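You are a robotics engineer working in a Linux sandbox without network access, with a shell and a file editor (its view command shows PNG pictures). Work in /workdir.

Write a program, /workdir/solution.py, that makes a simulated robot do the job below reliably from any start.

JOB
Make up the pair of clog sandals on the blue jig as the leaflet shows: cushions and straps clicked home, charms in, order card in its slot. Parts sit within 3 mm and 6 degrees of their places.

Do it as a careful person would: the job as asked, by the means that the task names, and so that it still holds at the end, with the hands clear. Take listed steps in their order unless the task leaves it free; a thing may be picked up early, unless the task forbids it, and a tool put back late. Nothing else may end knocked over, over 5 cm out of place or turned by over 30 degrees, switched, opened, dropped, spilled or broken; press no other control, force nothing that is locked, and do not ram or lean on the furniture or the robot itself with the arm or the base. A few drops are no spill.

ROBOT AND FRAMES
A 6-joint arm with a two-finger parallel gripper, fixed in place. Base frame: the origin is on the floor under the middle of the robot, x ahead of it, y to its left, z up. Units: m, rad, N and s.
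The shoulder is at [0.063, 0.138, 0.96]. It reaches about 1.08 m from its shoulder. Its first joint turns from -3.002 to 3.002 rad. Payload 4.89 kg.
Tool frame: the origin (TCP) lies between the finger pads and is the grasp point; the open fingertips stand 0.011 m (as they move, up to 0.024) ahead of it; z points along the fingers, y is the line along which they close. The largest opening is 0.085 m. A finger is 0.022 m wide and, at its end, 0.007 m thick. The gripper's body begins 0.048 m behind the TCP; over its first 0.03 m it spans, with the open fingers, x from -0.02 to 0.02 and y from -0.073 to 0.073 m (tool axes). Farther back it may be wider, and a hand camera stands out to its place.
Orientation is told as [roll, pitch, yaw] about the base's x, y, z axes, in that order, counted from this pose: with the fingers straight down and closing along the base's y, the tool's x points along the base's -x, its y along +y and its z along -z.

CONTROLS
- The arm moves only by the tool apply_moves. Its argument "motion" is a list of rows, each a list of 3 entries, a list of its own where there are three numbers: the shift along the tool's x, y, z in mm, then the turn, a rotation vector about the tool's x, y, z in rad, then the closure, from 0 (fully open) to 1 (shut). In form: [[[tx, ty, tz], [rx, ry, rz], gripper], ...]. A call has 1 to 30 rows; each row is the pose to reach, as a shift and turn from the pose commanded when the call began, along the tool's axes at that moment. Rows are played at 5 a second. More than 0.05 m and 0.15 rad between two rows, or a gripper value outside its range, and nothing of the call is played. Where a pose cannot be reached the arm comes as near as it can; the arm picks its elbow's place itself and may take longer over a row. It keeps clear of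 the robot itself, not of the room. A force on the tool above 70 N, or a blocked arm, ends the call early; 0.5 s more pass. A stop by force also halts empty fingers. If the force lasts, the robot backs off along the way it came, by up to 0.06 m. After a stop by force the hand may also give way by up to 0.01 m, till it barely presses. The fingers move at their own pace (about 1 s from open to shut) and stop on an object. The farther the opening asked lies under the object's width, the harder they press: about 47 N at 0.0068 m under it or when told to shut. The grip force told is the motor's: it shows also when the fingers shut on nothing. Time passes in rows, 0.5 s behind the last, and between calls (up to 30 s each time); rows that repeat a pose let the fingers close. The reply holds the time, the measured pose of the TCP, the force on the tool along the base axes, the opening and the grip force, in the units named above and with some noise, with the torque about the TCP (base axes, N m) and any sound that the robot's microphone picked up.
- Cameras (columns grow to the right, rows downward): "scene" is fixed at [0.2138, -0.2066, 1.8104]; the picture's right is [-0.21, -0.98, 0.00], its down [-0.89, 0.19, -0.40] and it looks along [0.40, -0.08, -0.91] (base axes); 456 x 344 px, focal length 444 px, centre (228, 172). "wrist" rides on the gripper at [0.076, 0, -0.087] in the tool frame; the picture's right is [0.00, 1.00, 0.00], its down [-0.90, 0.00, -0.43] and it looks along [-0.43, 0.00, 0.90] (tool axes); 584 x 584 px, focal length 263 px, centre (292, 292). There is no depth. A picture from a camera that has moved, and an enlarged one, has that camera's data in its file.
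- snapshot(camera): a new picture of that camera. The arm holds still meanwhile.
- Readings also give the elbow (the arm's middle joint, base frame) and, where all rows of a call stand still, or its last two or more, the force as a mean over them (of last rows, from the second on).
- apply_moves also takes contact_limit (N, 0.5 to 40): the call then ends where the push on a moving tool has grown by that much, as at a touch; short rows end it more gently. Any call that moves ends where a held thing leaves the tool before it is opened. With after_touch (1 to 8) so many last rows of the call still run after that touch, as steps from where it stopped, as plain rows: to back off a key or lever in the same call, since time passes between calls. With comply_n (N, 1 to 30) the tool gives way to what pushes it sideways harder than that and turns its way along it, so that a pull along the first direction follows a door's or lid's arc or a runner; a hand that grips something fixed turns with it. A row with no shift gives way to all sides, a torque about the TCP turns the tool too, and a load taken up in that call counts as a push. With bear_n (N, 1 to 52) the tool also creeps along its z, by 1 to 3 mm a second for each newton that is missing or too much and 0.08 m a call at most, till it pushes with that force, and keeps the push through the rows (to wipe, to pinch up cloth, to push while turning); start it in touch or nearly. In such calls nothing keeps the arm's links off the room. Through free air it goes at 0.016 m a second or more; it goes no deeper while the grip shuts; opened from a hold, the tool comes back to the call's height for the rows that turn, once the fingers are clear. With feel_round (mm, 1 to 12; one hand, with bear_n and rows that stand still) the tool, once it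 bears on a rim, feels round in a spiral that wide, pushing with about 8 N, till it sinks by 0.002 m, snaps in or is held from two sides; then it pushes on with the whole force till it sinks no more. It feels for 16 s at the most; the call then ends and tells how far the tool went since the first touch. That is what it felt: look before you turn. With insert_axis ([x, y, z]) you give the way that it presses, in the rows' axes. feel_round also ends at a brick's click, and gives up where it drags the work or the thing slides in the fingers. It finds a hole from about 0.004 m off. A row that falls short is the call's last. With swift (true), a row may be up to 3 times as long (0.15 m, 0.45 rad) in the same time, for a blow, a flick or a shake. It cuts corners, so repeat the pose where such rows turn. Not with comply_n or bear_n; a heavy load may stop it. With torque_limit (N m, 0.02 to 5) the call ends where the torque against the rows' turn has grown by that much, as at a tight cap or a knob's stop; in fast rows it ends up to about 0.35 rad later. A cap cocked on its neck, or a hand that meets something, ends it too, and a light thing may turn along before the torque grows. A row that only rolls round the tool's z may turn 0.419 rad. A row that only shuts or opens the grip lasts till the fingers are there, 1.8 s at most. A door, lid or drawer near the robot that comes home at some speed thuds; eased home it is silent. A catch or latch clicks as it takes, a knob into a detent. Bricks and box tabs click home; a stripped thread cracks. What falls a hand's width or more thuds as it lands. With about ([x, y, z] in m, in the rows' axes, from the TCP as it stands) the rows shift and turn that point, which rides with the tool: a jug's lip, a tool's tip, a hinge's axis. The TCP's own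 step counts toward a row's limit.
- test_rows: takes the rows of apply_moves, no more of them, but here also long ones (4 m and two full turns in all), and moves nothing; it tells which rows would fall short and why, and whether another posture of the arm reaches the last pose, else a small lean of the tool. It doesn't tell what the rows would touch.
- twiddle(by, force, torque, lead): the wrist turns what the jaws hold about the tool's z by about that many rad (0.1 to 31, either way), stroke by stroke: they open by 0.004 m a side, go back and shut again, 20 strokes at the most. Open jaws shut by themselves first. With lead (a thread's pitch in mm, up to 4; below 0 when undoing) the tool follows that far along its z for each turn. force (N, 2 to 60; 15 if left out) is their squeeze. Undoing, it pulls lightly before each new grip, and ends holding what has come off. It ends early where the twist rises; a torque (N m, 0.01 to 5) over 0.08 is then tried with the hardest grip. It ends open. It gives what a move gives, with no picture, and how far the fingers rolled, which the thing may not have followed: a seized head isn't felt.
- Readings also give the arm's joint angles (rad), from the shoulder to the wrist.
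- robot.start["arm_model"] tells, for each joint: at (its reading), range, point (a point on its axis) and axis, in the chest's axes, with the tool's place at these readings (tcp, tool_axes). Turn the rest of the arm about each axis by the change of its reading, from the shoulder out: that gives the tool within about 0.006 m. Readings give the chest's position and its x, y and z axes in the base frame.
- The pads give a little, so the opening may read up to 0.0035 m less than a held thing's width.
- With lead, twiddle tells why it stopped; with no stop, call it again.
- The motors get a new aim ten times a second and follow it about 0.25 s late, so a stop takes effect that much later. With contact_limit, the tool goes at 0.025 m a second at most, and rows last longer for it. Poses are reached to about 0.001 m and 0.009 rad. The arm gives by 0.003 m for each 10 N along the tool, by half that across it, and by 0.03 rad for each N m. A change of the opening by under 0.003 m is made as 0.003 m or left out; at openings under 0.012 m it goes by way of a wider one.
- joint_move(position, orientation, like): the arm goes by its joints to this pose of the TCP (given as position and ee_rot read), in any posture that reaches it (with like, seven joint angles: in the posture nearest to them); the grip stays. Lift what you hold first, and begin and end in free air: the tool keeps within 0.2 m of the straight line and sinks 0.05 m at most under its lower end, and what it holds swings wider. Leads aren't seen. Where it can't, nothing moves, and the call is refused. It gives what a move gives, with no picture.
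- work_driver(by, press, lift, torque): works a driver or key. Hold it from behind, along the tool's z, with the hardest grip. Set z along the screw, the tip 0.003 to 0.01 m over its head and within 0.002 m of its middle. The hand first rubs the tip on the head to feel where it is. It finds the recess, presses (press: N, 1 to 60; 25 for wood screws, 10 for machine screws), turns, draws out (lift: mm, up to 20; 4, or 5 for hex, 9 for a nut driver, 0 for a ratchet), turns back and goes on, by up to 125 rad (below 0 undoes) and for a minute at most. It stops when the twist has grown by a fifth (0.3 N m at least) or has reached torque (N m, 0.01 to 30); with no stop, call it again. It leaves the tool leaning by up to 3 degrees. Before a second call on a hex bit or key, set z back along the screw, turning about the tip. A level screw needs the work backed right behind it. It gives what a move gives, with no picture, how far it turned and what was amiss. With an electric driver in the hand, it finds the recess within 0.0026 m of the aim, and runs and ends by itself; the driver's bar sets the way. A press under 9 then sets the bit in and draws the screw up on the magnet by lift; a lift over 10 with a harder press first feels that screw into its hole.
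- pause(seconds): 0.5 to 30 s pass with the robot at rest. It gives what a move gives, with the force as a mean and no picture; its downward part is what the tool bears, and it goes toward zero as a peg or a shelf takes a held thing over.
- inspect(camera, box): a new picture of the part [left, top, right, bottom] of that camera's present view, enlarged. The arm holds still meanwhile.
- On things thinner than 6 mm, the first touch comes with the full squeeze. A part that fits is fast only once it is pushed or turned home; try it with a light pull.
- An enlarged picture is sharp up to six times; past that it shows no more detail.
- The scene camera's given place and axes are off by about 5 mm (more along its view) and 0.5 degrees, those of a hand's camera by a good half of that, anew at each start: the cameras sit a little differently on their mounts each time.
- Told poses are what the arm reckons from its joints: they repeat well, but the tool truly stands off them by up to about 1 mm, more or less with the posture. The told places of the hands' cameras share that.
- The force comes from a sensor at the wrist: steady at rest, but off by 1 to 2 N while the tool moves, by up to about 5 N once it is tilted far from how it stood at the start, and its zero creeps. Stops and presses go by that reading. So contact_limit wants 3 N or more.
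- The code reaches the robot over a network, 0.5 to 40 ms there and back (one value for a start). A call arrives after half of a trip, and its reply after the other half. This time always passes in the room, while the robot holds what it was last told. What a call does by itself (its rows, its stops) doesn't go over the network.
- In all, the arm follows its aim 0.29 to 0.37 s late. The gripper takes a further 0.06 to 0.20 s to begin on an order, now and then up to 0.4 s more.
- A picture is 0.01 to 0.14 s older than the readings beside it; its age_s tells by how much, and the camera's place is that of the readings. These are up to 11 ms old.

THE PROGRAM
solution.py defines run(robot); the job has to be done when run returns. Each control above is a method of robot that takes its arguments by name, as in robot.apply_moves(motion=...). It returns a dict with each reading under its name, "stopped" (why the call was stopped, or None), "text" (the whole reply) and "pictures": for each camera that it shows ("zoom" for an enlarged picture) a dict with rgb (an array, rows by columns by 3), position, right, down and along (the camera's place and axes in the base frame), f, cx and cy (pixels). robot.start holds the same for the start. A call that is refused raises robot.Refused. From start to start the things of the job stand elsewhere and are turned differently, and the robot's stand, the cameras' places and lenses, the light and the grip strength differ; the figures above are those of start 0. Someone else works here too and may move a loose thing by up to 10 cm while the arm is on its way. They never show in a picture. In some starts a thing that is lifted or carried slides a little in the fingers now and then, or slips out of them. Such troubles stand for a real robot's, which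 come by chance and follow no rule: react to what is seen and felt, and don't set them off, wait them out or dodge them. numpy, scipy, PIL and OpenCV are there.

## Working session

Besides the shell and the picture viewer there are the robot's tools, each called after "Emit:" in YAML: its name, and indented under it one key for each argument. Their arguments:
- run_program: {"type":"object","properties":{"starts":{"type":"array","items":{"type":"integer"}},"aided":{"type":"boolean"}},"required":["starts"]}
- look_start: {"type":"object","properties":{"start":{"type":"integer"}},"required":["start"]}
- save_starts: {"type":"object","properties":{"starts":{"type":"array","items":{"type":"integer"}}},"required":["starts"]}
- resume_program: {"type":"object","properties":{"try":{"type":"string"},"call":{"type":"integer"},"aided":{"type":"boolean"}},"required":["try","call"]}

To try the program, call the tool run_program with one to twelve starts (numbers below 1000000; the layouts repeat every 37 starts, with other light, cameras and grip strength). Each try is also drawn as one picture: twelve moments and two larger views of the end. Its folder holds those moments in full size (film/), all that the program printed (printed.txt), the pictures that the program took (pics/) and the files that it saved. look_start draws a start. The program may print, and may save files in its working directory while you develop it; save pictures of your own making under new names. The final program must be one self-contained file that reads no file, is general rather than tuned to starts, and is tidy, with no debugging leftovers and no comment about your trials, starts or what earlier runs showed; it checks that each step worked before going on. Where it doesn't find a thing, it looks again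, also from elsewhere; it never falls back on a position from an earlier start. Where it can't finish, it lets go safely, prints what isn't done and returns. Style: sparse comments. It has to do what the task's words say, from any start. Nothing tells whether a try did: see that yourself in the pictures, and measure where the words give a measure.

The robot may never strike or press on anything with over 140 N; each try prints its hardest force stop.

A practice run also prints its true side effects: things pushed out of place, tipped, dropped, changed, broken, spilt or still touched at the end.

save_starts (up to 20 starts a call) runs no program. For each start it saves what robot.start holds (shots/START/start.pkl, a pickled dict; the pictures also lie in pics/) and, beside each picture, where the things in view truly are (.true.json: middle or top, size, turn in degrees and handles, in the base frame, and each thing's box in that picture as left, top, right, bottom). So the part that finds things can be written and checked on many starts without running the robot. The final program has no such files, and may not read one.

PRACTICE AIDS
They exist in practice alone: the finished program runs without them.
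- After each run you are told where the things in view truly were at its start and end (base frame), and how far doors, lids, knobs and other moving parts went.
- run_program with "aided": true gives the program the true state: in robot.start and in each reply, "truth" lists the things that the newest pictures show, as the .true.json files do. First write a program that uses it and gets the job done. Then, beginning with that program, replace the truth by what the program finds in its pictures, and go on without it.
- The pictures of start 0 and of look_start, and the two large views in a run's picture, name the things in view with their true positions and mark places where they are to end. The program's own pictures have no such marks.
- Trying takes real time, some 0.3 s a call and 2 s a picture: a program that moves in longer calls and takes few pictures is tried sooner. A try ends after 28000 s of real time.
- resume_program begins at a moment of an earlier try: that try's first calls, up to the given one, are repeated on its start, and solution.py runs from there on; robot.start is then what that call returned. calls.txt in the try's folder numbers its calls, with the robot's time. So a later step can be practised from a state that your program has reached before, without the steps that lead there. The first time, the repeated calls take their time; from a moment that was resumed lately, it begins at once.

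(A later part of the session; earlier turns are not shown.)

Emit:
run_program:
  starts: [28,29,30,31,32,33,34,35,36]

```text
start 28: the program ran to its end; ended at 1218 s after 646 calls; force stops 0; side effects: none; picture: runs/037_start28/film.png
truly, at the start (base frame, m): pinned heel tip middle [0.576, 0.006, 0.771], turned -107.0 degrees; clog heel middle [0.641, -0.088, 0.757], turned -89.0 degrees; left clog sole middle [0.545, -0.198, 0.769], turned -45.0 degrees; daisy charm middle [0.749, -0.27, 0.759], turned -35.0 degrees; daisy charm middle [0.661, -0.299, 0.759], turned 47.0 degrees; stud charm middle [0.646, 0.034, 0.759], turned -91.0 degrees; pinned heel tip middle [0.102, -0.441, 0.771], turned -131.0 degrees; clog heel middle [0.059, -0.517, 0.757], turned -172.0 degrees; right clog sole middle [0.281, -0.499, 0.769], turned -45.0 degrees; daisy charm middle [0.065, -0.605, 0.759], turned -23.0 degrees; daisy charm middle [0.154, -0.736, 0.75], turned -46.0 degrees; order card middle [0.386, -0.605, 0.774], turned -135.0 degrees; heel cushion middle [0.673, -0.007, 0.753], turned -138.0 degrees; heel cushion middle [0.178, -0.362, 0.753], turned -135.0 degrees; toe strap middle [0.726, -0.176, 0.764], turned 75.0 degrees; toe strap middle [0.13, -0.628, 0.764], turned -81.0 degrees
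truly, at the end (base frame, m): pinned heel tip middle [0.394, -0.252, 0.785], turned -45.0 degrees; clog heel middle [0.393, -0.252, 0.779], turned -45.0 degrees; left clog sole middle [0.457, -0.314, 0.783], turned -45.0 degrees; daisy charm middle [0.497, -0.376, 0.817], turned -90.0 degrees; daisy charm middle [0.516, -0.358, 0.817], turned -180.0 degrees; stud charm middle [0.477, -0.328, 0.827], turned 93.0 degrees; clog heel middle [0.315, -0.331, 0.779], turned -45.0 degrees; right clog sole middle [0.378, -0.393, 0.783], turned -45.0 degrees; daisy charm middle [0.441, -0.432, 0.817], turned -180.0 degrees; daisy charm middle [0.422, -0.451, 0.817], turned -134.0 degrees; stud charm middle [0.393, -0.412, 0.827], turned -91.0 degrees; order card middle [0.519, -0.455, 0.787], turned -135.0 degrees; heel cushion middle [0.315, -0.331, 0.808], turned 135.0 degrees; heel cushion middle [0.394, -0.252, 0.808], turned 135.0 degrees; toe strap middle [0.506, -0.367, 0.795], turned -45.0 degrees; toe strap middle [0.431, -0.442, 0.795], turned -45.0 degrees
The sandals are made up.

start 29: the program ran to its end; ended at 1124 s after 608 calls; force stops 0; side effects: none; picture: runs/037_start29/film.png
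truly, at the start (base frame, m): pinned heel tip middle [0.79, 0.003, 0.771], turned 162.0 degrees; clog heel middle [0.659, -0.01, 0.757], turned -121.0 degrees; left clog sole middle [0.651, -0.162, 0.769], turned -45.0 degrees; daisy charm middle [0.895, -0.15, 0.759], turned 159.0 degrees; daisy charm middle [0.542, -0.043, 0.75], turned -165.0 degrees; stud charm middle [0.747, -0.27, 0.759], turned 158.0 degrees; pinned heel tip middle [0.216, -0.43, 0.771], turned -111.0 degrees; clog heel middle [0.286, -0.513, 0.757], turned -45.0 degrees; right clog sole middle [0.367, -0.446, 0.769], turned -45.0 degrees; daisy charm middle [0.338, -0.576, 0.759], turned 107.0 degrees; daisy charm middle [0.499, -0.629, 0.75], turned -115.0 degrees; stud charm middle [0.392, -0.769, 0.75], turned 171.0 degrees; order card middle [0.492, -0.57, 0.774], turned -135.0 degrees; heel cushion middle [0.924, -0.207, 0.75], turned -17.0 degrees; heel cushion middle [0.179, -0.508, 0.753], turned -160.0 degrees; toe strap middle [0.79, -0.144, 0.769], turned -45.0 degrees
truly, at the end (base frame, m): pinned heel tip middle [0.421, -0.296, 0.785], turned -45.0 degrees; clog heel middle [0.499, -0.217, 0.779], turned -45.0 degrees; left clog sole middle [0.562, -0.279, 0.783], turned -45.0 degrees; daisy charm middle [0.528, -0.417, 0.817], turned 135.0 degrees; daisy charm middle [0.621, -0.322, 0.817], turned 136.0 degrees; stud charm middle [0.582, -0.293, 0.827], turned -89.0 degrees; right clog sole middle [0.484, -0.358, 0.783], turned -45.0 degrees; daisy charm middle [0.547, -0.398, 0.817], turned 180.0 degrees; daisy charm middle [0.602, -0.342, 0.817], turned -179.0 degrees; stud charm middle [0.499, -0.377, 0.827], turned 120.0 degrees; order card middle [0.626, -0.421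, 0.787], turned -135.0 degrees; heel cushion middle [0.5, -0.216, 0.808], turned -45.0 degrees; heel cushion middle [0.421, -0.296, 0.808], turned -45.0 degrees; toe strap middle [0.611, -0.332, 0.795], turned 136.0 degrees; toe strap middle [0.538, -0.407, 0.795], turned -45.0 degrees; instep strap middle [0.582, -0.293, 0.8], turned -45.0 degrees
The sandals are made up.

start 30: the program ran to its end; ended at 1241 s after 680 calls; force stops 0; side effects: none; picture: runs/037_start30/film.png
truly, at the start (base frame, m): pinned heel tip middle [0.621, 0.032, 0.771], turned 62.0 degrees; clog heel middle [0.711, -0.02, 0.757], turned -107.0 degrees; left clog sole middle [0.647, -0.177, 0.769], turned -40.0 degrees; daisy charm middle [0.785, 0.016, 0.759], turned -1.0 degrees; daisy charm middle [0.908, -0.118, 0.757], turned 75.0 degrees; stud charm middle [0.723, 0.069, 0.759], turned 119.0 degrees; pinned heel tip middle [0.187, -0.413, 0.771], turned -45.0 degrees; clog heel middle [0.273, -0.477, 0.757], turned 126.0 degrees; right clog sole middle [0.332, -0.41, 0.769], turned -45.0 degrees; daisy charm middle [0.147, -0.52, 0.759], turned 2.0 degrees; order card middle [0.457, -0.534, 0.774], turned -135.0 degrees; heel cushion middle [0.668, 0.12, 0.753], turned 37.0 degrees; heel cushion middle [0.113, -0.458, 0.753], turned -5.0 degrees; toe strap middle [0.739, -0.131, 0.764], turned -147.0 degrees; toe strap middle [0.299, -0.55, 0.764], turned -46.0 degrees; instep strap middle [0.869, -0.189, 0.759], turned -45.0 degrees
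truly, at the end (base frame, m): clog heel middle [0.464, -0.181, 0.779], turned -45.0 degrees; left clog sole middle [0.527, -0.242, 0.783], turned -45.0 degrees; daisy charm middle [0.586, -0.286, 0.817], turned 0.0 degrees; daisy charm middle [0.567, -0.306, 0.817], turned 1.0 degrees; stud charm middle [0.547, -0.257, 0.827], turned -101.0 degrees; pinned heel tip middle [0.385, -0.26, 0.785], turned -45.0 degrees; right clog sole middle [0.448, -0.322, 0.783], turned -45.0 degrees; daisy charm middle [0.511, -0.362, 0.817], turned -90.0 degrees; daisy charm middle [0.492, -0.381, 0.817], turned 135.0 degrees; stud charm middle [0.463, -0.342, 0.827], turned 162.0 degrees; order card middle [0.59, -0.385, 0.787], turned -135.0 degrees; heel cushion middle [0.465, -0.181, 0.808], turned -44.0 degrees; heel cushion middle [0.386, -0.261, 0.808], turned -45.0 degrees; toe strap middle [0.576, -0.295, 0.795], turned -45.0 degrees; toe strap middle [0.501, -0.371, 0.795], turned -45.0 degrees; instep strap middle [0.547, -0.257, 0.8], turned -44.0 degrees
The sandals are made up.

start 31: the program ran to its end; ended at 1146 s after 641 calls; force stops 0; side effects: none; picture: runs/037_start31/film.png
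truly, at the start (base frame, m): pinned heel tip middle [0.738, -0.033, 0.771], turned -131.0 degrees; clog heel middle [0.789, 0.031, 0.757], turned 31.0 degrees; left clog sole middle [0.623, -0.151, 0.769], turned -51.0 degrees; daisy charm middle [0.698, -0.093, 0.759], turned -78.0 degrees; daisy charm middle [0.749, 0.095, 0.75], turned -53.0 degrees; pinned heel tip middle [0.236, -0.434, 0.771], turned 127.0 degrees; clog heel middle [0.2, -0.592, 0.757], turned -100.0 degrees; right clog sole middle [0.367, -0.446, 0.769], turned -45.0 degrees; daisy charm middle [0.222, -0.503, 0.759], turned 144.0 degrees; daisy charm middle [0.11, -0.525, 0.759], turned 23.0 degrees; stud charm middle [0.262, -0.758, 0.749], turned 138.0 degrees; order card middle [0.492, -0.57, 0.774], turned -135.0 degrees; heel cushion middle [0.671, 0.073, 0.753], turned -149.0 degrees; heel cushion middle [0.164, -0.494, 0.753], turned -88.0 degrees; toe strap middle [0.826, -0.137, 0.764], turned -46.0 degrees; toe strap middle [0.332, -0.575, 0.764], turned -159.0 degrees
truly, at the end (base frame, m): pinned heel tip middle [0.501, -0.215, 0.785], turned -46.0 degrees; clog heel middle [0.501, -0.216, 0.779], turned -46.0 degrees; left clog sole middle [0.562, -0.278, 0.783], turned -46.0 degrees; daisy charm middle [0.621, -0.323, 0.817], turned -90.0 degrees; daisy charm middle [0.547, -0.396, 0.817], turned -44.0 degrees; stud charm middle [0.582, -0.293, 0.827], turned 50.0 degrees; clog heel middle [0.421, -0.295, 0.779], turned -45.0 degrees; right clog sole middle [0.484, -0.356, 0.783], turned -45.0 degrees; daisy charm middle [0.602, -0.342, 0.817], turned 27.0 degrees; daisy charm middle [0.528, -0.415, 0.817], turned -90.0 degrees; stud charm middle [0.499, -0.377,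 0.827], turned -97.0 degrees; order card middle [0.626, -0.421, 0.787], turned -135.0 degrees; heel cushion middle [0.501, -0.215, 0.808], turned 135.0 degrees; heel cushion middle [0.421, -0.295, 0.808], turned -45.0 degrees; toe strap middle [0.611, -0.332, 0.795], turned -45.0 degrees; toe strap middle [0.537, -0.405, 0.795], turned 135.0 degrees
The sandals are made up.

start 32: the program ran to its end; ended at 1241 s after 655 calls; force stops 0; side effects: none; picture: runs/037_start32/film.png
truly, at the start (base frame, m): pinned heel tip middle [0.637, -0.061, 0.771], turned -136.0 degrees; clog heel middle [0.75, -0.135, 0.757], turned 143.0 degrees; left clog sole middle [0.615, -0.268, 0.769], turned -45.0 degrees; daisy charm middle [0.685, -0.409, 0.759], turned -154.0 degrees; daisy charm middle [0.669, -0.157, 0.759], turned -177.0 degrees; stud charm middle [0.733, -0.363, 0.759], turned 50.0 degrees; pinned heel tip middle [0.187, -0.555, 0.771], turned -45.0 degrees; clog heel middle [0.286, -0.64, 0.757], turned -13.0 degrees; right clog sole middle [0.332, -0.552, 0.769], turned -45.0 degrees; daisy charm middle [0.212, -0.61, 0.759], turned -3.0 degrees; stud charm middle [0.101, -0.605, 0.759], turned 144.0 degrees; order card middle [0.457, -0.676, 0.774], turned -135.0 degrees; heel cushion middle [0.691, 0.004, 0.752], turned -172.0 degrees; heel cushion middle [0.159, -0.665, 0.753], turned 41.0 degrees; toe strap middle [0.716, -0.246, 0.764], turned 39.0 degrees; toe strap middle [0.381, -0.83, 0.759], turned -45.0 degrees
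truly, at the end (base frame, m): pinned heel tip middle [0.465, -0.322, 0.785], turned -45.0 degrees; clog heel middle [0.464, -0.321, 0.779], turned -45.0 degrees; left clog sole middle [0.527, -0.385, 0.783], turned -45.0 degrees; daisy charm middle [0.586, -0.428, 0.817], turned -45.0 degrees; daisy charm middle [0.568, -0.447, 0.817], turned -153.0 degrees; stud charm middle [0.547, -0.399, 0.827], turned 113.0 degrees; pinned heel tip middle [0.386, -0.402, 0.785], turned -45.0 degrees; clog heel middle [0.385, -0.402, 0.779], turned -45.0 degrees; right clog sole middle [0.448, -0.464, 0.783], turned -45.0 degrees; daisy charm middle [0.492, -0.522, 0.817], turned 45.0 degrees; daisy charm middle [0.511, -0.504, 0.817], turned 135.0 degrees; stud charm middle [0.463, -0.484, 0.827], turned -95.0 degrees; order card middle [0.59, -0.528, 0.787], turned -135.0 degrees; heel cushion middle [0.465, -0.322, 0.808], turned 135.0 degrees; heel cushion middle [0.386, -0.402, 0.808], turned 135.0 degrees; toe strap middle [0.577, -0.438, 0.795], turned -45.0 degrees
The sandals are made up.

start 33: the program ran to its end; ended at 1043 s after 569 calls; force stops 0; side effects: none; picture: runs/037_start33/film.png
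truly, at the start (base frame, m): pinned heel tip middle [0.676, -0.029, 0.771], turned 33.0 degrees; clog heel middle [0.8, -0.104, 0.757], turned -130.0 degrees; left clog sole middle [0.615, -0.127, 0.769], turned -45.0 degrees; daisy charm middle [0.711, 0.1, 0.759], turned -107.0 degrees; daisy charm middle [0.833, -0.017, 0.757], turned 110.0 degrees; stud charm middle [0.728, -0.28, 0.759], turned 2.0 degrees; pinned heel tip middle [0.367, -0.691, 0.769], turned 44.0 degrees; clog heel middle [0.257, -0.462, 0.757], turned 121.0 degrees; right clog sole middle [0.332, -0.41, 0.769], turned -45.0 degrees; daisy charm middle [0.176, -0.528, 0.759], turned -171.0 degrees; daisy charm middle [0.145, -0.589, 0.75], turned 129.0 degrees; stud charm middle [0.125, -0.535, 0.759], turned 139.0 degrees; order card middle [0.457, -0.534, 0.774], turned -135.0 degrees; heel cushion middle [0.659, 0.139, 0.751], turned -124.0 degrees; heel cushion middle [0.096, -0.468, 0.753], turned -25.0 degrees; toe strap middle [0.766, 0.043, 0.764], turned -139.0 degrees
truly, at the end (base frame, m): clog heel middle [0.465, -0.18, 0.779], turned -45.0 degrees; left clog sole middle [0.527, -0.242, 0.783], turned -45.0 degrees; daisy charm middle [0.567, -0.305, 0.817], turned -135.0 degrees; daisy charm middle [0.586, -0.286, 0.817], turned 0.0 degrees; stud charm middle [0.547, -0.257, 0.827], turned 152.0 degrees; clog heel middle [0.386, -0.26, 0.779], turned -45.0 degrees; right clog sole middle [0.448, -0.322, 0.783], turned -45.0 degrees; daisy charm middle [0.511, -0.362, 0.817], turned -135.0 degrees; daisy charm middle [0.492, -0.381, 0.817], turned 41.0 degrees; stud charm middle [0.462, -0.342, 0.827], turned -141.0 degrees; order card middle [0.59, -0.384, 0.787],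 turned -135.0 degrees; heel cushion middle [0.465, -0.18, 0.808], turned -45.0 degrees; heel cushion middle [0.386, -0.26, 0.808], turned 134.0 degrees; toe strap middle [0.501, -0.371, 0.795], turned -45.0 degrees; toe strap middle [0.576, -0.296, 0.795], turned 135.0 degrees; instep strap middle [0.547, -0.257, 0.8], turned -45.0 degrees
The sandals are made up.

start 34: the program ran to its end; ended at 1441 s after 766 calls; force stops 0; side effects: none; picture: runs/037_start34/film.png
truly, at the start (base frame, m): pinned heel tip middle [0.659, -0.001, 0.771], turned 9.0 degrees; clog heel middle [0.769, 0.044, 0.757], turned 150.0 degrees; left clog sole middle [0.615, -0.127, 0.769], turned -45.0 degrees; daisy charm middle [0.798, -0.231, 0.759], turned 78.0 degrees; daisy charm middle [0.907, -0.202, 0.75], turned -153.0 degrees; stud charm middle [0.707, -0.062, 0.759], turned -110.0 degrees; pinned heel tip middle [0.165, -0.42, 0.771], turned 37.0 degrees; clog heel middle [0.428, -0.636, 0.753], turned -170.0 degrees; right clog sole middle [0.332, -0.41, 0.769], turned -45.0 degrees; daisy charm middle [0.1, -0.472, 0.759], turned -45.0 degrees; daisy charm middle [0.194, -0.541, 0.759], turned 63.0 degrees; stud charm middle [0.249, -0.68, 0.75], turned -93.0 degrees; order card middle [0.457, -0.534, 0.774], turned -135.0 degrees; heel cushion middle [0.665, 0.129, 0.753], turned 134.0 degrees; heel cushion middle [0.065, -0.501, 0.75], turned -83.0 degrees; toe strap middle [0.89, -0.108, 0.764], turned -6.0 degrees
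truly, at the end (base frame, m): pinned heel tip middle [0.465, -0.181, 0.785], turned -45.0 degrees; clog heel middle [0.465, -0.181, 0.779], turned -45.0 degrees; left clog sole middle [0.528, -0.243, 0.783], turned -45.0 degrees; daisy charm middle [0.568, -0.306, 0.817], turned 0.0 degrees; daisy charm middle [0.587, -0.287, 0.817], turned 134.0 degrees; stud charm middle [0.547, -0.258, 0.827], turned -66.0 degrees; pinned heel tip middle [0.386, -0.26, 0.785], turned -45.0 degrees; clog heel middle [0.386, -0.261, 0.779], turned -45.0 degrees; right clog sole middle [0.448, -0.322, 0.783], turned -45.0 degrees; daisy charm middle [0.492, -0.38, 0.817], turned 0.0 degrees; daisy charm middle [0.512, -0.362, 0.817], turned 91.0 degrees; stud charm middle [0.463, -0.342, 0.827], turned -62.0 degrees; order card middle [0.551, -0.478, 0.75], turned -135.0 degrees; heel cushion middle [0.465, -0.181, 0.808], turned -45.0 degrees; heel cushion middle [0.386, -0.26, 0.808], turned -48.0 degrees; toe strap middle [0.502, -0.371, 0.795], turned -45.0 degrees
Stopped: the order card could not be fitted
Not done: order card

start 35: the program ran to its end; ended at 1123 s after 629 calls; force stops 0; side effects: none; picture: runs/037_start35/film.png
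truly, at the start (base frame, m): pinned heel tip middle [0.551, 0.034, 0.77], turned -114.0 degrees; clog heel middle [0.684, -0.06, 0.757], turned -13.0 degrees; left clog sole middle [0.58, -0.162, 0.769], turned -45.0 degrees; daisy charm middle [0.644, 0.037, 0.759], turned 131.0 degrees; stud charm middle [0.789, -0.236, 0.759], turned 5.0 degrees; pinned heel tip middle [0.145, -0.581, 0.771], turned 23.0 degrees; clog heel middle [0.117, -0.447, 0.757], turned 41.0 degrees; right clog sole middle [0.297, -0.446, 0.769], turned -45.0 degrees; daisy charm middle [0.218, -0.513, 0.759], turned -169.0 degrees; stud charm middle [0.265, -0.538, 0.759], turned 71.0 degrees; order card middle [0.421, -0.57, 0.774], turned -135.0 degrees; heel cushion middle [0.703, 0.062, 0.752], turned -28.0 degrees; heel cushion middle [0.064, -0.514, 0.753], turned -25.0 degrees; toe strap middle [0.719, -0.144, 0.769], turned -45.0 degrees; toe strap middle [0.278, -0.585, 0.769], turned -45.0 degrees; instep strap middle [0.817, -0.107, 0.774], turned -37.0 degrees
truly, at the end (base frame, m): clog heel middle [0.429, -0.217, 0.779], turned -45.0 degrees; left clog sole middle [0.492, -0.277, 0.783], turned -45.0 degrees; daisy charm middle [0.455, -0.416, 0.817], turned -135.0 degrees; daisy charm middle [0.551, -0.321, 0.817], turned 180.0 degrees; stud charm middle [0.512, -0.292, 0.827], turned 137.0 degrees; pinned heel tip middle [0.35, -0.295, 0.785], turned -45.0 degrees; clog heel middle [0.35, -0.296, 0.779], turned -45.0 degrees; right clog sole middle [0.412, -0.358, 0.783], turned -45.0 degrees; daisy charm middle [0.475, -0.397, 0.817], turned -90.0 degrees; daisy charm middle [0.532, -0.34, 0.817], turned 129.0 degrees; stud charm middle [0.427, -0.378, 0.827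], turned -128.0 degrees; order card middle [0.554, -0.42, 0.787], turned -135.0 degrees; heel cushion middle [0.429, -0.216, 0.808], turned 134.0 degrees; heel cushion middle [0.35, -0.295, 0.808], turned 135.0 degrees; toe strap middle [0.542, -0.33, 0.795], turned -46.0 degrees; toe strap middle [0.465, -0.407, 0.795], turned 135.0 degrees
The sandals are made up.

start 36: the program ran to its end; ended at 1170 s after 638 calls; force stops 0; side effects: none; picture: runs/037_start36/film.png
truly, at the start (base frame, m): pinned heel tip middle [0.704, 0.06, 0.771], turned 134.0 degrees; clog heel middle [0.828, 0.002, 0.757], turned -167.0 degrees; left clog sole middle [0.721, -0.092, 0.769], turned -45.0 degrees; daisy charm middle [0.898, -0.116, 0.759], turned 159.0 degrees; daisy charm middle [0.839, -0.201, 0.759], turned 132.0 degrees; stud charm middle [0.873, -0.225, 0.759], turned -132.0 degrees; pinned heel tip middle [0.337, -0.405, 0.771], turned 133.0 degrees; clog heel middle [0.265, -0.546, 0.756], turned -41.0 degrees; right clog sole middle [0.438, -0.375, 0.769], turned -45.0 degrees; daisy charm middle [0.302, -0.284, 0.75], turned -175.0 degrees; daisy charm middle [0.319, -0.511, 0.759], turned 174.0 degrees; stud charm middle [0.227, -0.439, 0.759], turned -33.0 degrees; order card middle [0.563, -0.499, 0.774], turned -135.0 degrees; heel cushion middle [0.82, 0.145, 0.753], turned 53.0 degrees; heel cushion middle [0.203, -0.481, 0.753], turned -106.0 degrees; toe strap middle [0.861, -0.073, 0.769], turned -45.0 degrees
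truly, at the end (base frame, m): pinned heel tip middle [0.571, -0.144, 0.785], turned -45.0 degrees; clog heel middle [0.571, -0.144, 0.779], turned -45.0 degrees; left clog sole middle [0.633, -0.206, 0.783], turned -45.0 degrees; daisy charm middle [0.673, -0.268, 0.817], turned -80.0 degrees; daisy charm middle [0.692, -0.25, 0.817], turned 180.0 degrees; stud charm middle [0.653, -0.221, 0.827], turned 109.0 degrees; clog heel middle [0.491, -0.224, 0.779], turned -44.0 degrees; right clog sole middle [0.554, -0.286, 0.783], turned -45.0 degrees; daisy charm middle [0.617, -0.326, 0.817], turned -92.0 degrees; daisy charm middle [0.598, -0.344, 0.817], turned -46.0 degrees; stud charm middle [0.569, -0.306, 0.827], turned 103.0 degrees; order card middle [0.697, -0.351, 0.787], turned -135.0 degrees; heel cushion middle [0.571, -0.145, 0.808], turned 135.0 degrees; heel cushion middle [0.492, -0.225, 0.808], turned -45.0 degrees; toe strap middle [0.682, -0.26, 0.795], turned 134.0 degrees; toe strap middle [0.608, -0.335, 0.795], turned -45.0 degrees
The sandals are made up.
```

```bash
cd /workdir && md5sum solution.py && ls runs/037_start34 runs/037_start34/film && cat runs/037_start34/printed.txt && tail -150 runs/037_start34/calls.txt | cut -c1-200
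```

```text
7288e779b46ba11c115d0e9c139370c4  solution.py
runs/037_start34:
calls.txt
film
film.png
pics
printed.txt
solution.py

runs/037_start34/film:
00_0s.png
01_37s.png
02_106s.png
03_178s.png
04_249s.png
05_353s.png
06_488s.png
07_677s.png
08_880s.png
09_1086s.png
10_1270s.png
11_1441s.png
Stopped: the order card could not be fitted
Not done: order card
617 1195.9 s apply_moves
618 1195.9 s inspect
619 1198.2 s apply_moves
620 1198.2 s inspect
621 1201.8 s apply_moves
622 1201.9 s inspect
623 1205.7 s apply_moves
624 1205.8 s inspect
625 1209.3 s apply_moves
626 1209.4 s inspect
627 1211.1 s pause
628 1212.3 s apply_moves
629 1215.0 s apply_moves
630 1215.1 s inspect
631 1217.5 s apply_moves
632 1217.5 s inspect
633 1221.2 s apply_moves
634 1221.2 s inspect
635 1225.5 s apply_moves
636 1225.5 s inspect
637 1229.1 s apply_moves
638 1229.1 s inspect
639 1230.8 s pause
640 1232.1 s apply_moves
641 1234.8 s apply_moves
642 1234.8 s inspect
643 1237.2 s apply_moves
644 1237.2 s inspect
645 1240.9 s apply_moves
646 1240.9 s inspect
647 1245.2 s apply_moves
648 1245.2 s inspect
649 1248.8 s apply_moves
650 1248.8 s inspect
651 1250.5 s pause
652 1251.8 s apply_moves
653 1254.5 s apply_moves
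654 1254.5 s inspect
655 1256.9 s apply_moves
656 1256.9 s inspect
657 1260.6 s apply_moves
658 1260.7 s inspect
659 1264.9 s apply_moves
660 1264.9 s inspect
661 1268.5 s apply_moves
662 1268.5 s inspect
663 1270.2 s pause
664 1271.5 s apply_moves
665 1274.2 s apply_moves
666 1274.2 s inspect
667 1276.6 s apply_moves
668 1276.6 s inspect
669 1280.3 s apply_moves
670 1280.4 s inspect
671 1284.6 s apply_moves
672 1284.6 s inspect
673 1288.2 s apply_moves
674 1288.2 s inspect
675 1290.0 s pause
676 1291.2 s apply_moves
677 1293.9 s apply_moves
678 1293.9 s inspect
679 1296.3 s apply_moves
680 1296.3 s inspect
681 1300.0 s apply_moves
682 1300.0 s inspect
683 1303.9 s apply_moves
684 1303.9 s inspect
685 1307.5 s apply_moves
686 1307.5 s inspect
687 1309.2 s pause
688 1310.5 s apply_moves
689 1313.2 s apply_moves
690 1313.2 s inspect
691 1315.6 s apply_moves
692 1315.6 s inspect
693 1319.3 s apply_moves
694 1319.3 s inspect
695 1323.6 s apply_moves
696 1323.7 s inspect
697 1327.3 s apply_moves
698 1327.3 s inspect
699 1329.0 s pause
700 1330.2 s apply_moves
701 1332.9 s apply_moves
702 1332.9 s inspect
703 1335.3 s apply_moves
704 1335.3 s inspect
705 1338.8 s apply_moves
706 1338.9 s inspect
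707 1342.8 s apply_moves
708 1342.8 s inspect
709 1346.4 s apply_moves
710 1346.4 s inspect
711 1348.1 s pause
712 1349.4 s apply_moves
713 1352.1 s apply_moves
714 1352.1 s inspect
715 1354.5 s apply_moves
716 1354.5 s inspect
717 1358.2 s apply_moves
718 1358.2 s inspect
719 1362.5 s apply_moves
720 1362.5 s inspect
721 1366.3 s apply_moves
722 1366.3 s inspect
723 1368.0 s pause
724 1369.3 s apply_moves
725 1372.0 s apply_moves
726 1372.0 s inspect
727 1374.4 s apply_moves
728 1374.4 s inspect
729 1378.1 s apply_moves
730 1378.2 s inspect
731 1382.4 s apply_moves
732 1382.5 s inspect
733 1386.2 s apply_moves
734 1386.3 s inspect
735 1388.0 s pause
736 1389.2 s apply_moves
737 1392.0 s apply_moves
738 1392.0 s inspect
739 1394.3 s apply_moves
740 1394.4 s inspect
741 1398.1 s apply_moves
742 1398.1 s inspect
743 1402.4 s apply_moves
744 1402.4 s inspect
745 1406.0 s apply_moves
746 1406.0 s inspect
747 1407.8 s pause
748 1409.0 s apply_moves
749 1411.7 s apply_moves
750 1411.7 s inspect
751 1414.1 s apply_moves
752 1414.1 s inspect
753 1417.8 s apply_moves
754 1417.8 s inspect
755 1422.1 s apply_moves
756 1422.2 s inspect
757 1425.8 s apply_moves
758 1425.8 s inspect
759 1427.5 s pause
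760 1428.7 s apply_moves
761 1431.5 s apply_moves
762 1431.5 s inspect
763 1433.8 s apply_moves
764 1433.9 s inspect
765 1436.2 s apply_moves
766 1440.8 s apply_moves
```

View /workdir/runs/037_start34/film.png

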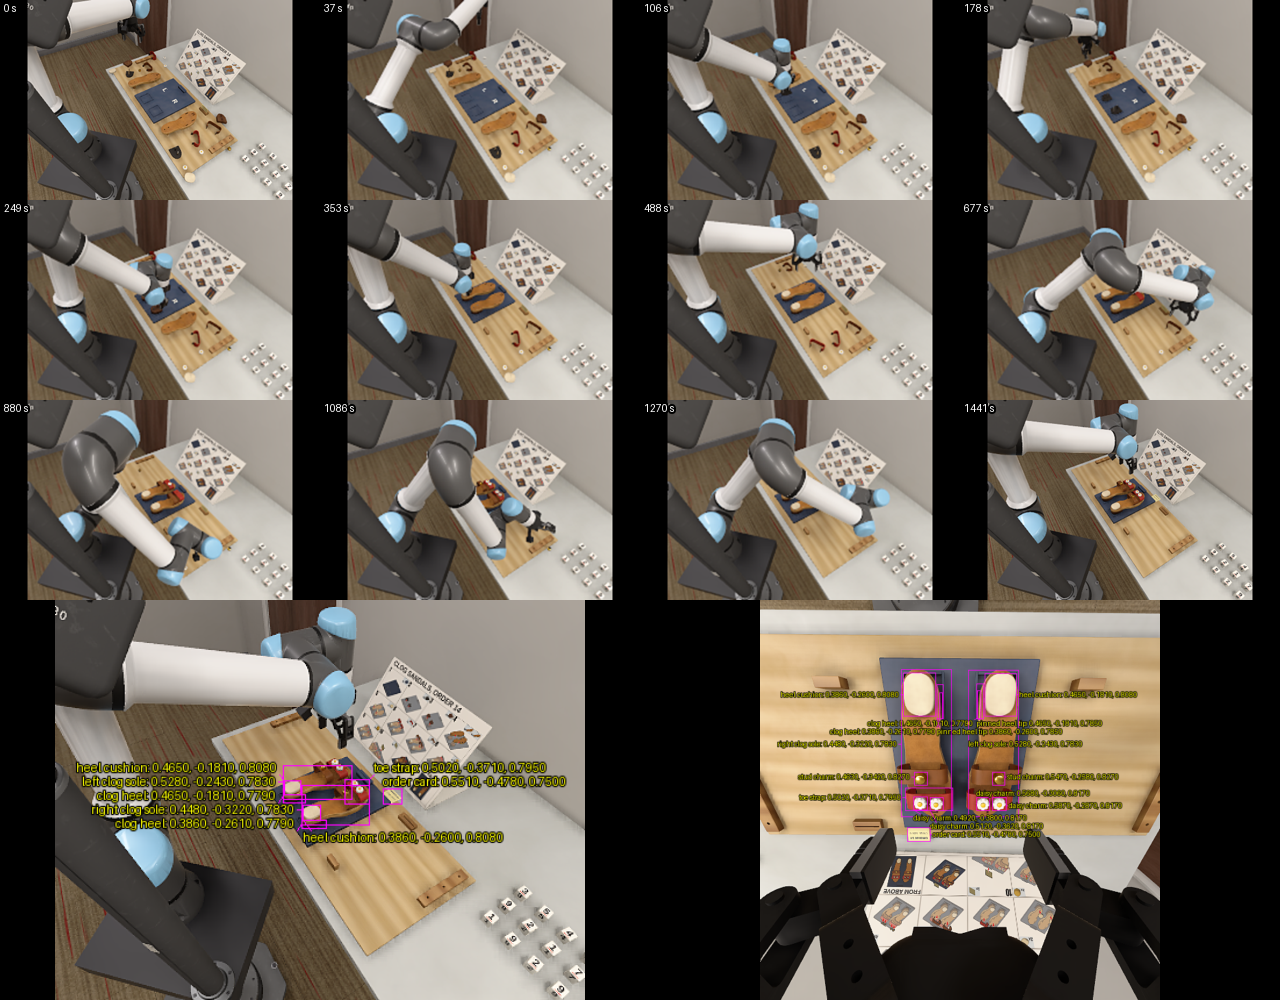

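View /workdir/runs/037_start36/film.png

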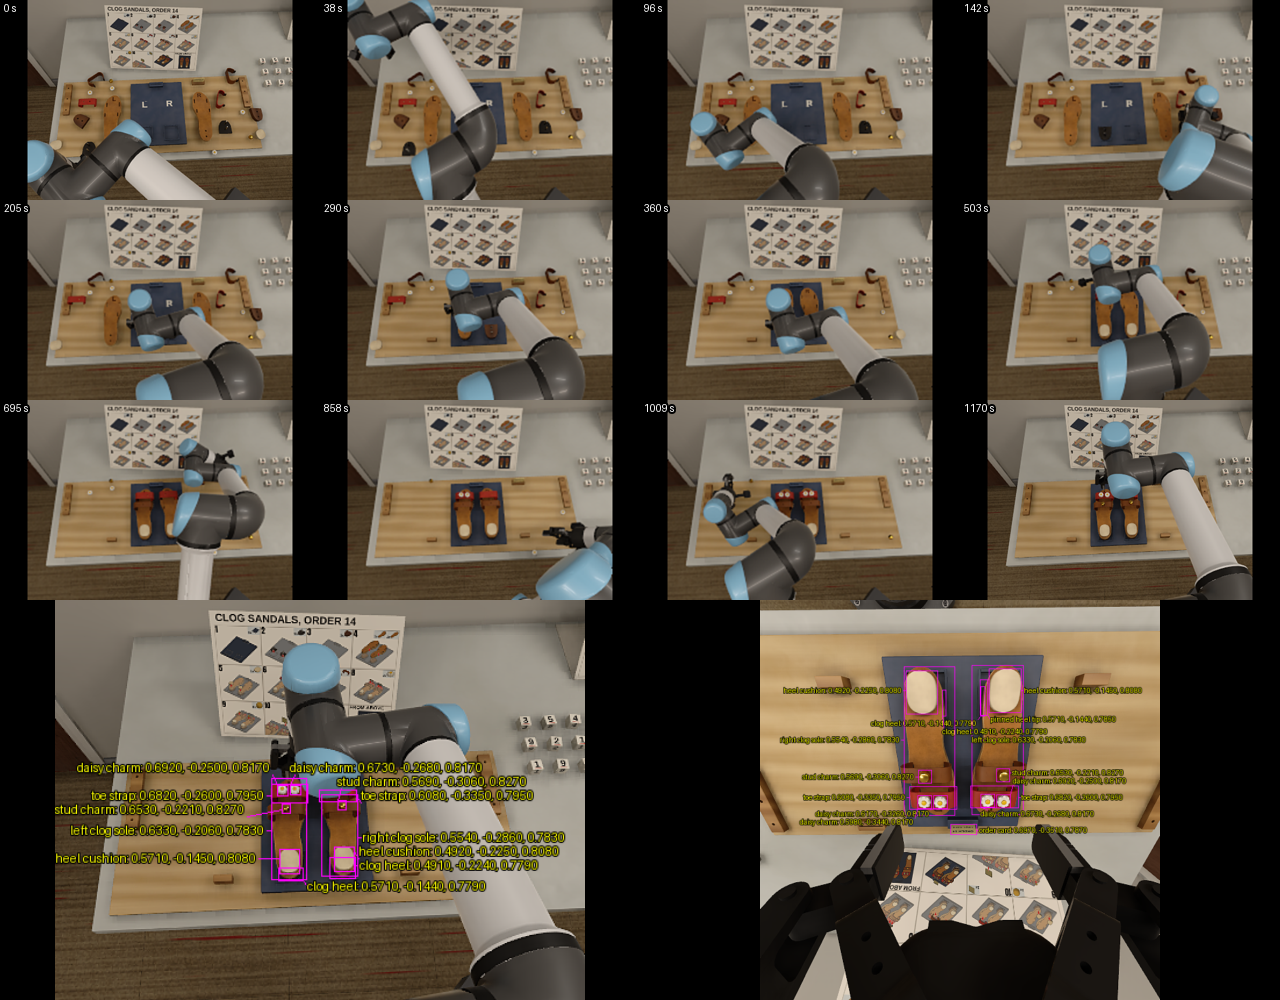

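```bash
cd /workdir && sed -n 560,625p runs/037_start34/calls.txt | cut -c1-220; ls runs/037_start34/pics | wc -l; ls runs/037_start34/pics | tail -190 | grep png | head -60
```

```text
560 1104.6 s apply_moves
561 1106.9 s apply_moves
562 1106.9 s inspect
563 1109.8 s apply_moves
564 1111.5 s apply_moves
565 1112.9 s apply_moves
566 1116.8 s apply_moves
567 1119.1 s apply_moves
568 1119.2 s inspect
569 1119.3 s inspect
570 1120.8 s apply_moves
571 1122.2 s apply_moves
572 1124.3 s apply_moves
573 1125.6 s apply_moves
574 1127.0 s apply_moves
575 1127.0 s inspect
576 1129.3 s apply_moves
577 1129.3 s inspect
578 1133.8 s apply_moves
579 1133.9 s inspect
580 1137.5 s apply_moves
581 1137.5 s inspect
582 1141.5 s apply_moves
583 1141.5 s inspect
584 1144.5 s apply_moves
585 1145.9 s apply_moves
586 1147.4 s apply_moves
587 1149.4 s apply_moves
588 1150.9 s pause
589 1152.2 s apply_moves
590 1154.3 s apply_moves
591 1154.3 s inspect
592 1156.7 s apply_moves
593 1156.7 s inspect
594 1160.6 s apply_moves
595 1160.6 s inspect
596 1160.7 s inspect
597 1162.8 s apply_moves
598 1162.8 s inspect
599 1166.9 s apply_moves
600 1166.9 s inspect
601 1170.7 s apply_moves
602 1170.7 s inspect
603 1172.4 s pause
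604 1173.7 s apply_moves
605 1176.4 s apply_moves
606 1176.4 s inspect
607 1178.8 s apply_moves
608 1178.8 s inspect
609 1182.5 s apply_moves
610 1182.5 s inspect
611 1186.6 s apply_moves
612 1186.6 s inspect
613 1190.2 s apply_moves
614 1190.2 s inspect
615 1191.9 s pause
616 1193.2 s apply_moves
617 1195.9 s apply_moves
618 1195.9 s inspect
619 1198.2 s apply_moves
620 1198.2 s inspect
621 1201.8 s apply_moves
622 1201.9 s inspect
623 1205.7 s apply_moves
624 1205.8 s inspect
625 1209.3 s apply_moves
506
579_zoom.png
581_zoom.png
583_zoom.png
585_zoom.png
587_zoom.png
589_zoom.png
595_zoom.png
596_zoom.png
603_zoom.png
605_zoom.png
608_zoom.png
610_zoom.png
612_zoom.png
615_zoom.png
621_zoom.png
622_zoom.png
628_zoom.png
630_zoom.png
632_zoom.png
634_zoom.png
636_zoom.png
645_zoom.png
647_zoom.png
649_zoom.png
650_zoom.png
652_zoom.png
654_zoom.png
656_zoom.png
660_zoom.png
662_zoom.png
664_zoom.png
666_zoom.png
668_zoom.png
672_zoom.png
674_zoom.png
676_zoom.png
679_zoom.png
681_zoom.png
685_zoom.png
687_zoom.png
689_zoom.png
691_zoom.png
693_zoom.png
697_zoom.png
699_zoom.png
701_zoom.png
703_zoom.png
705_zoom.png
709_zoom.png
711_zoom.png
713_zoom.png
715_zoom.png
717_zoom.png
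722_zoom.png
724_zoom.png
726_zoom.png
728_zoom.png
730_zoom.png
734_zoom.png
736_zoom.png
```

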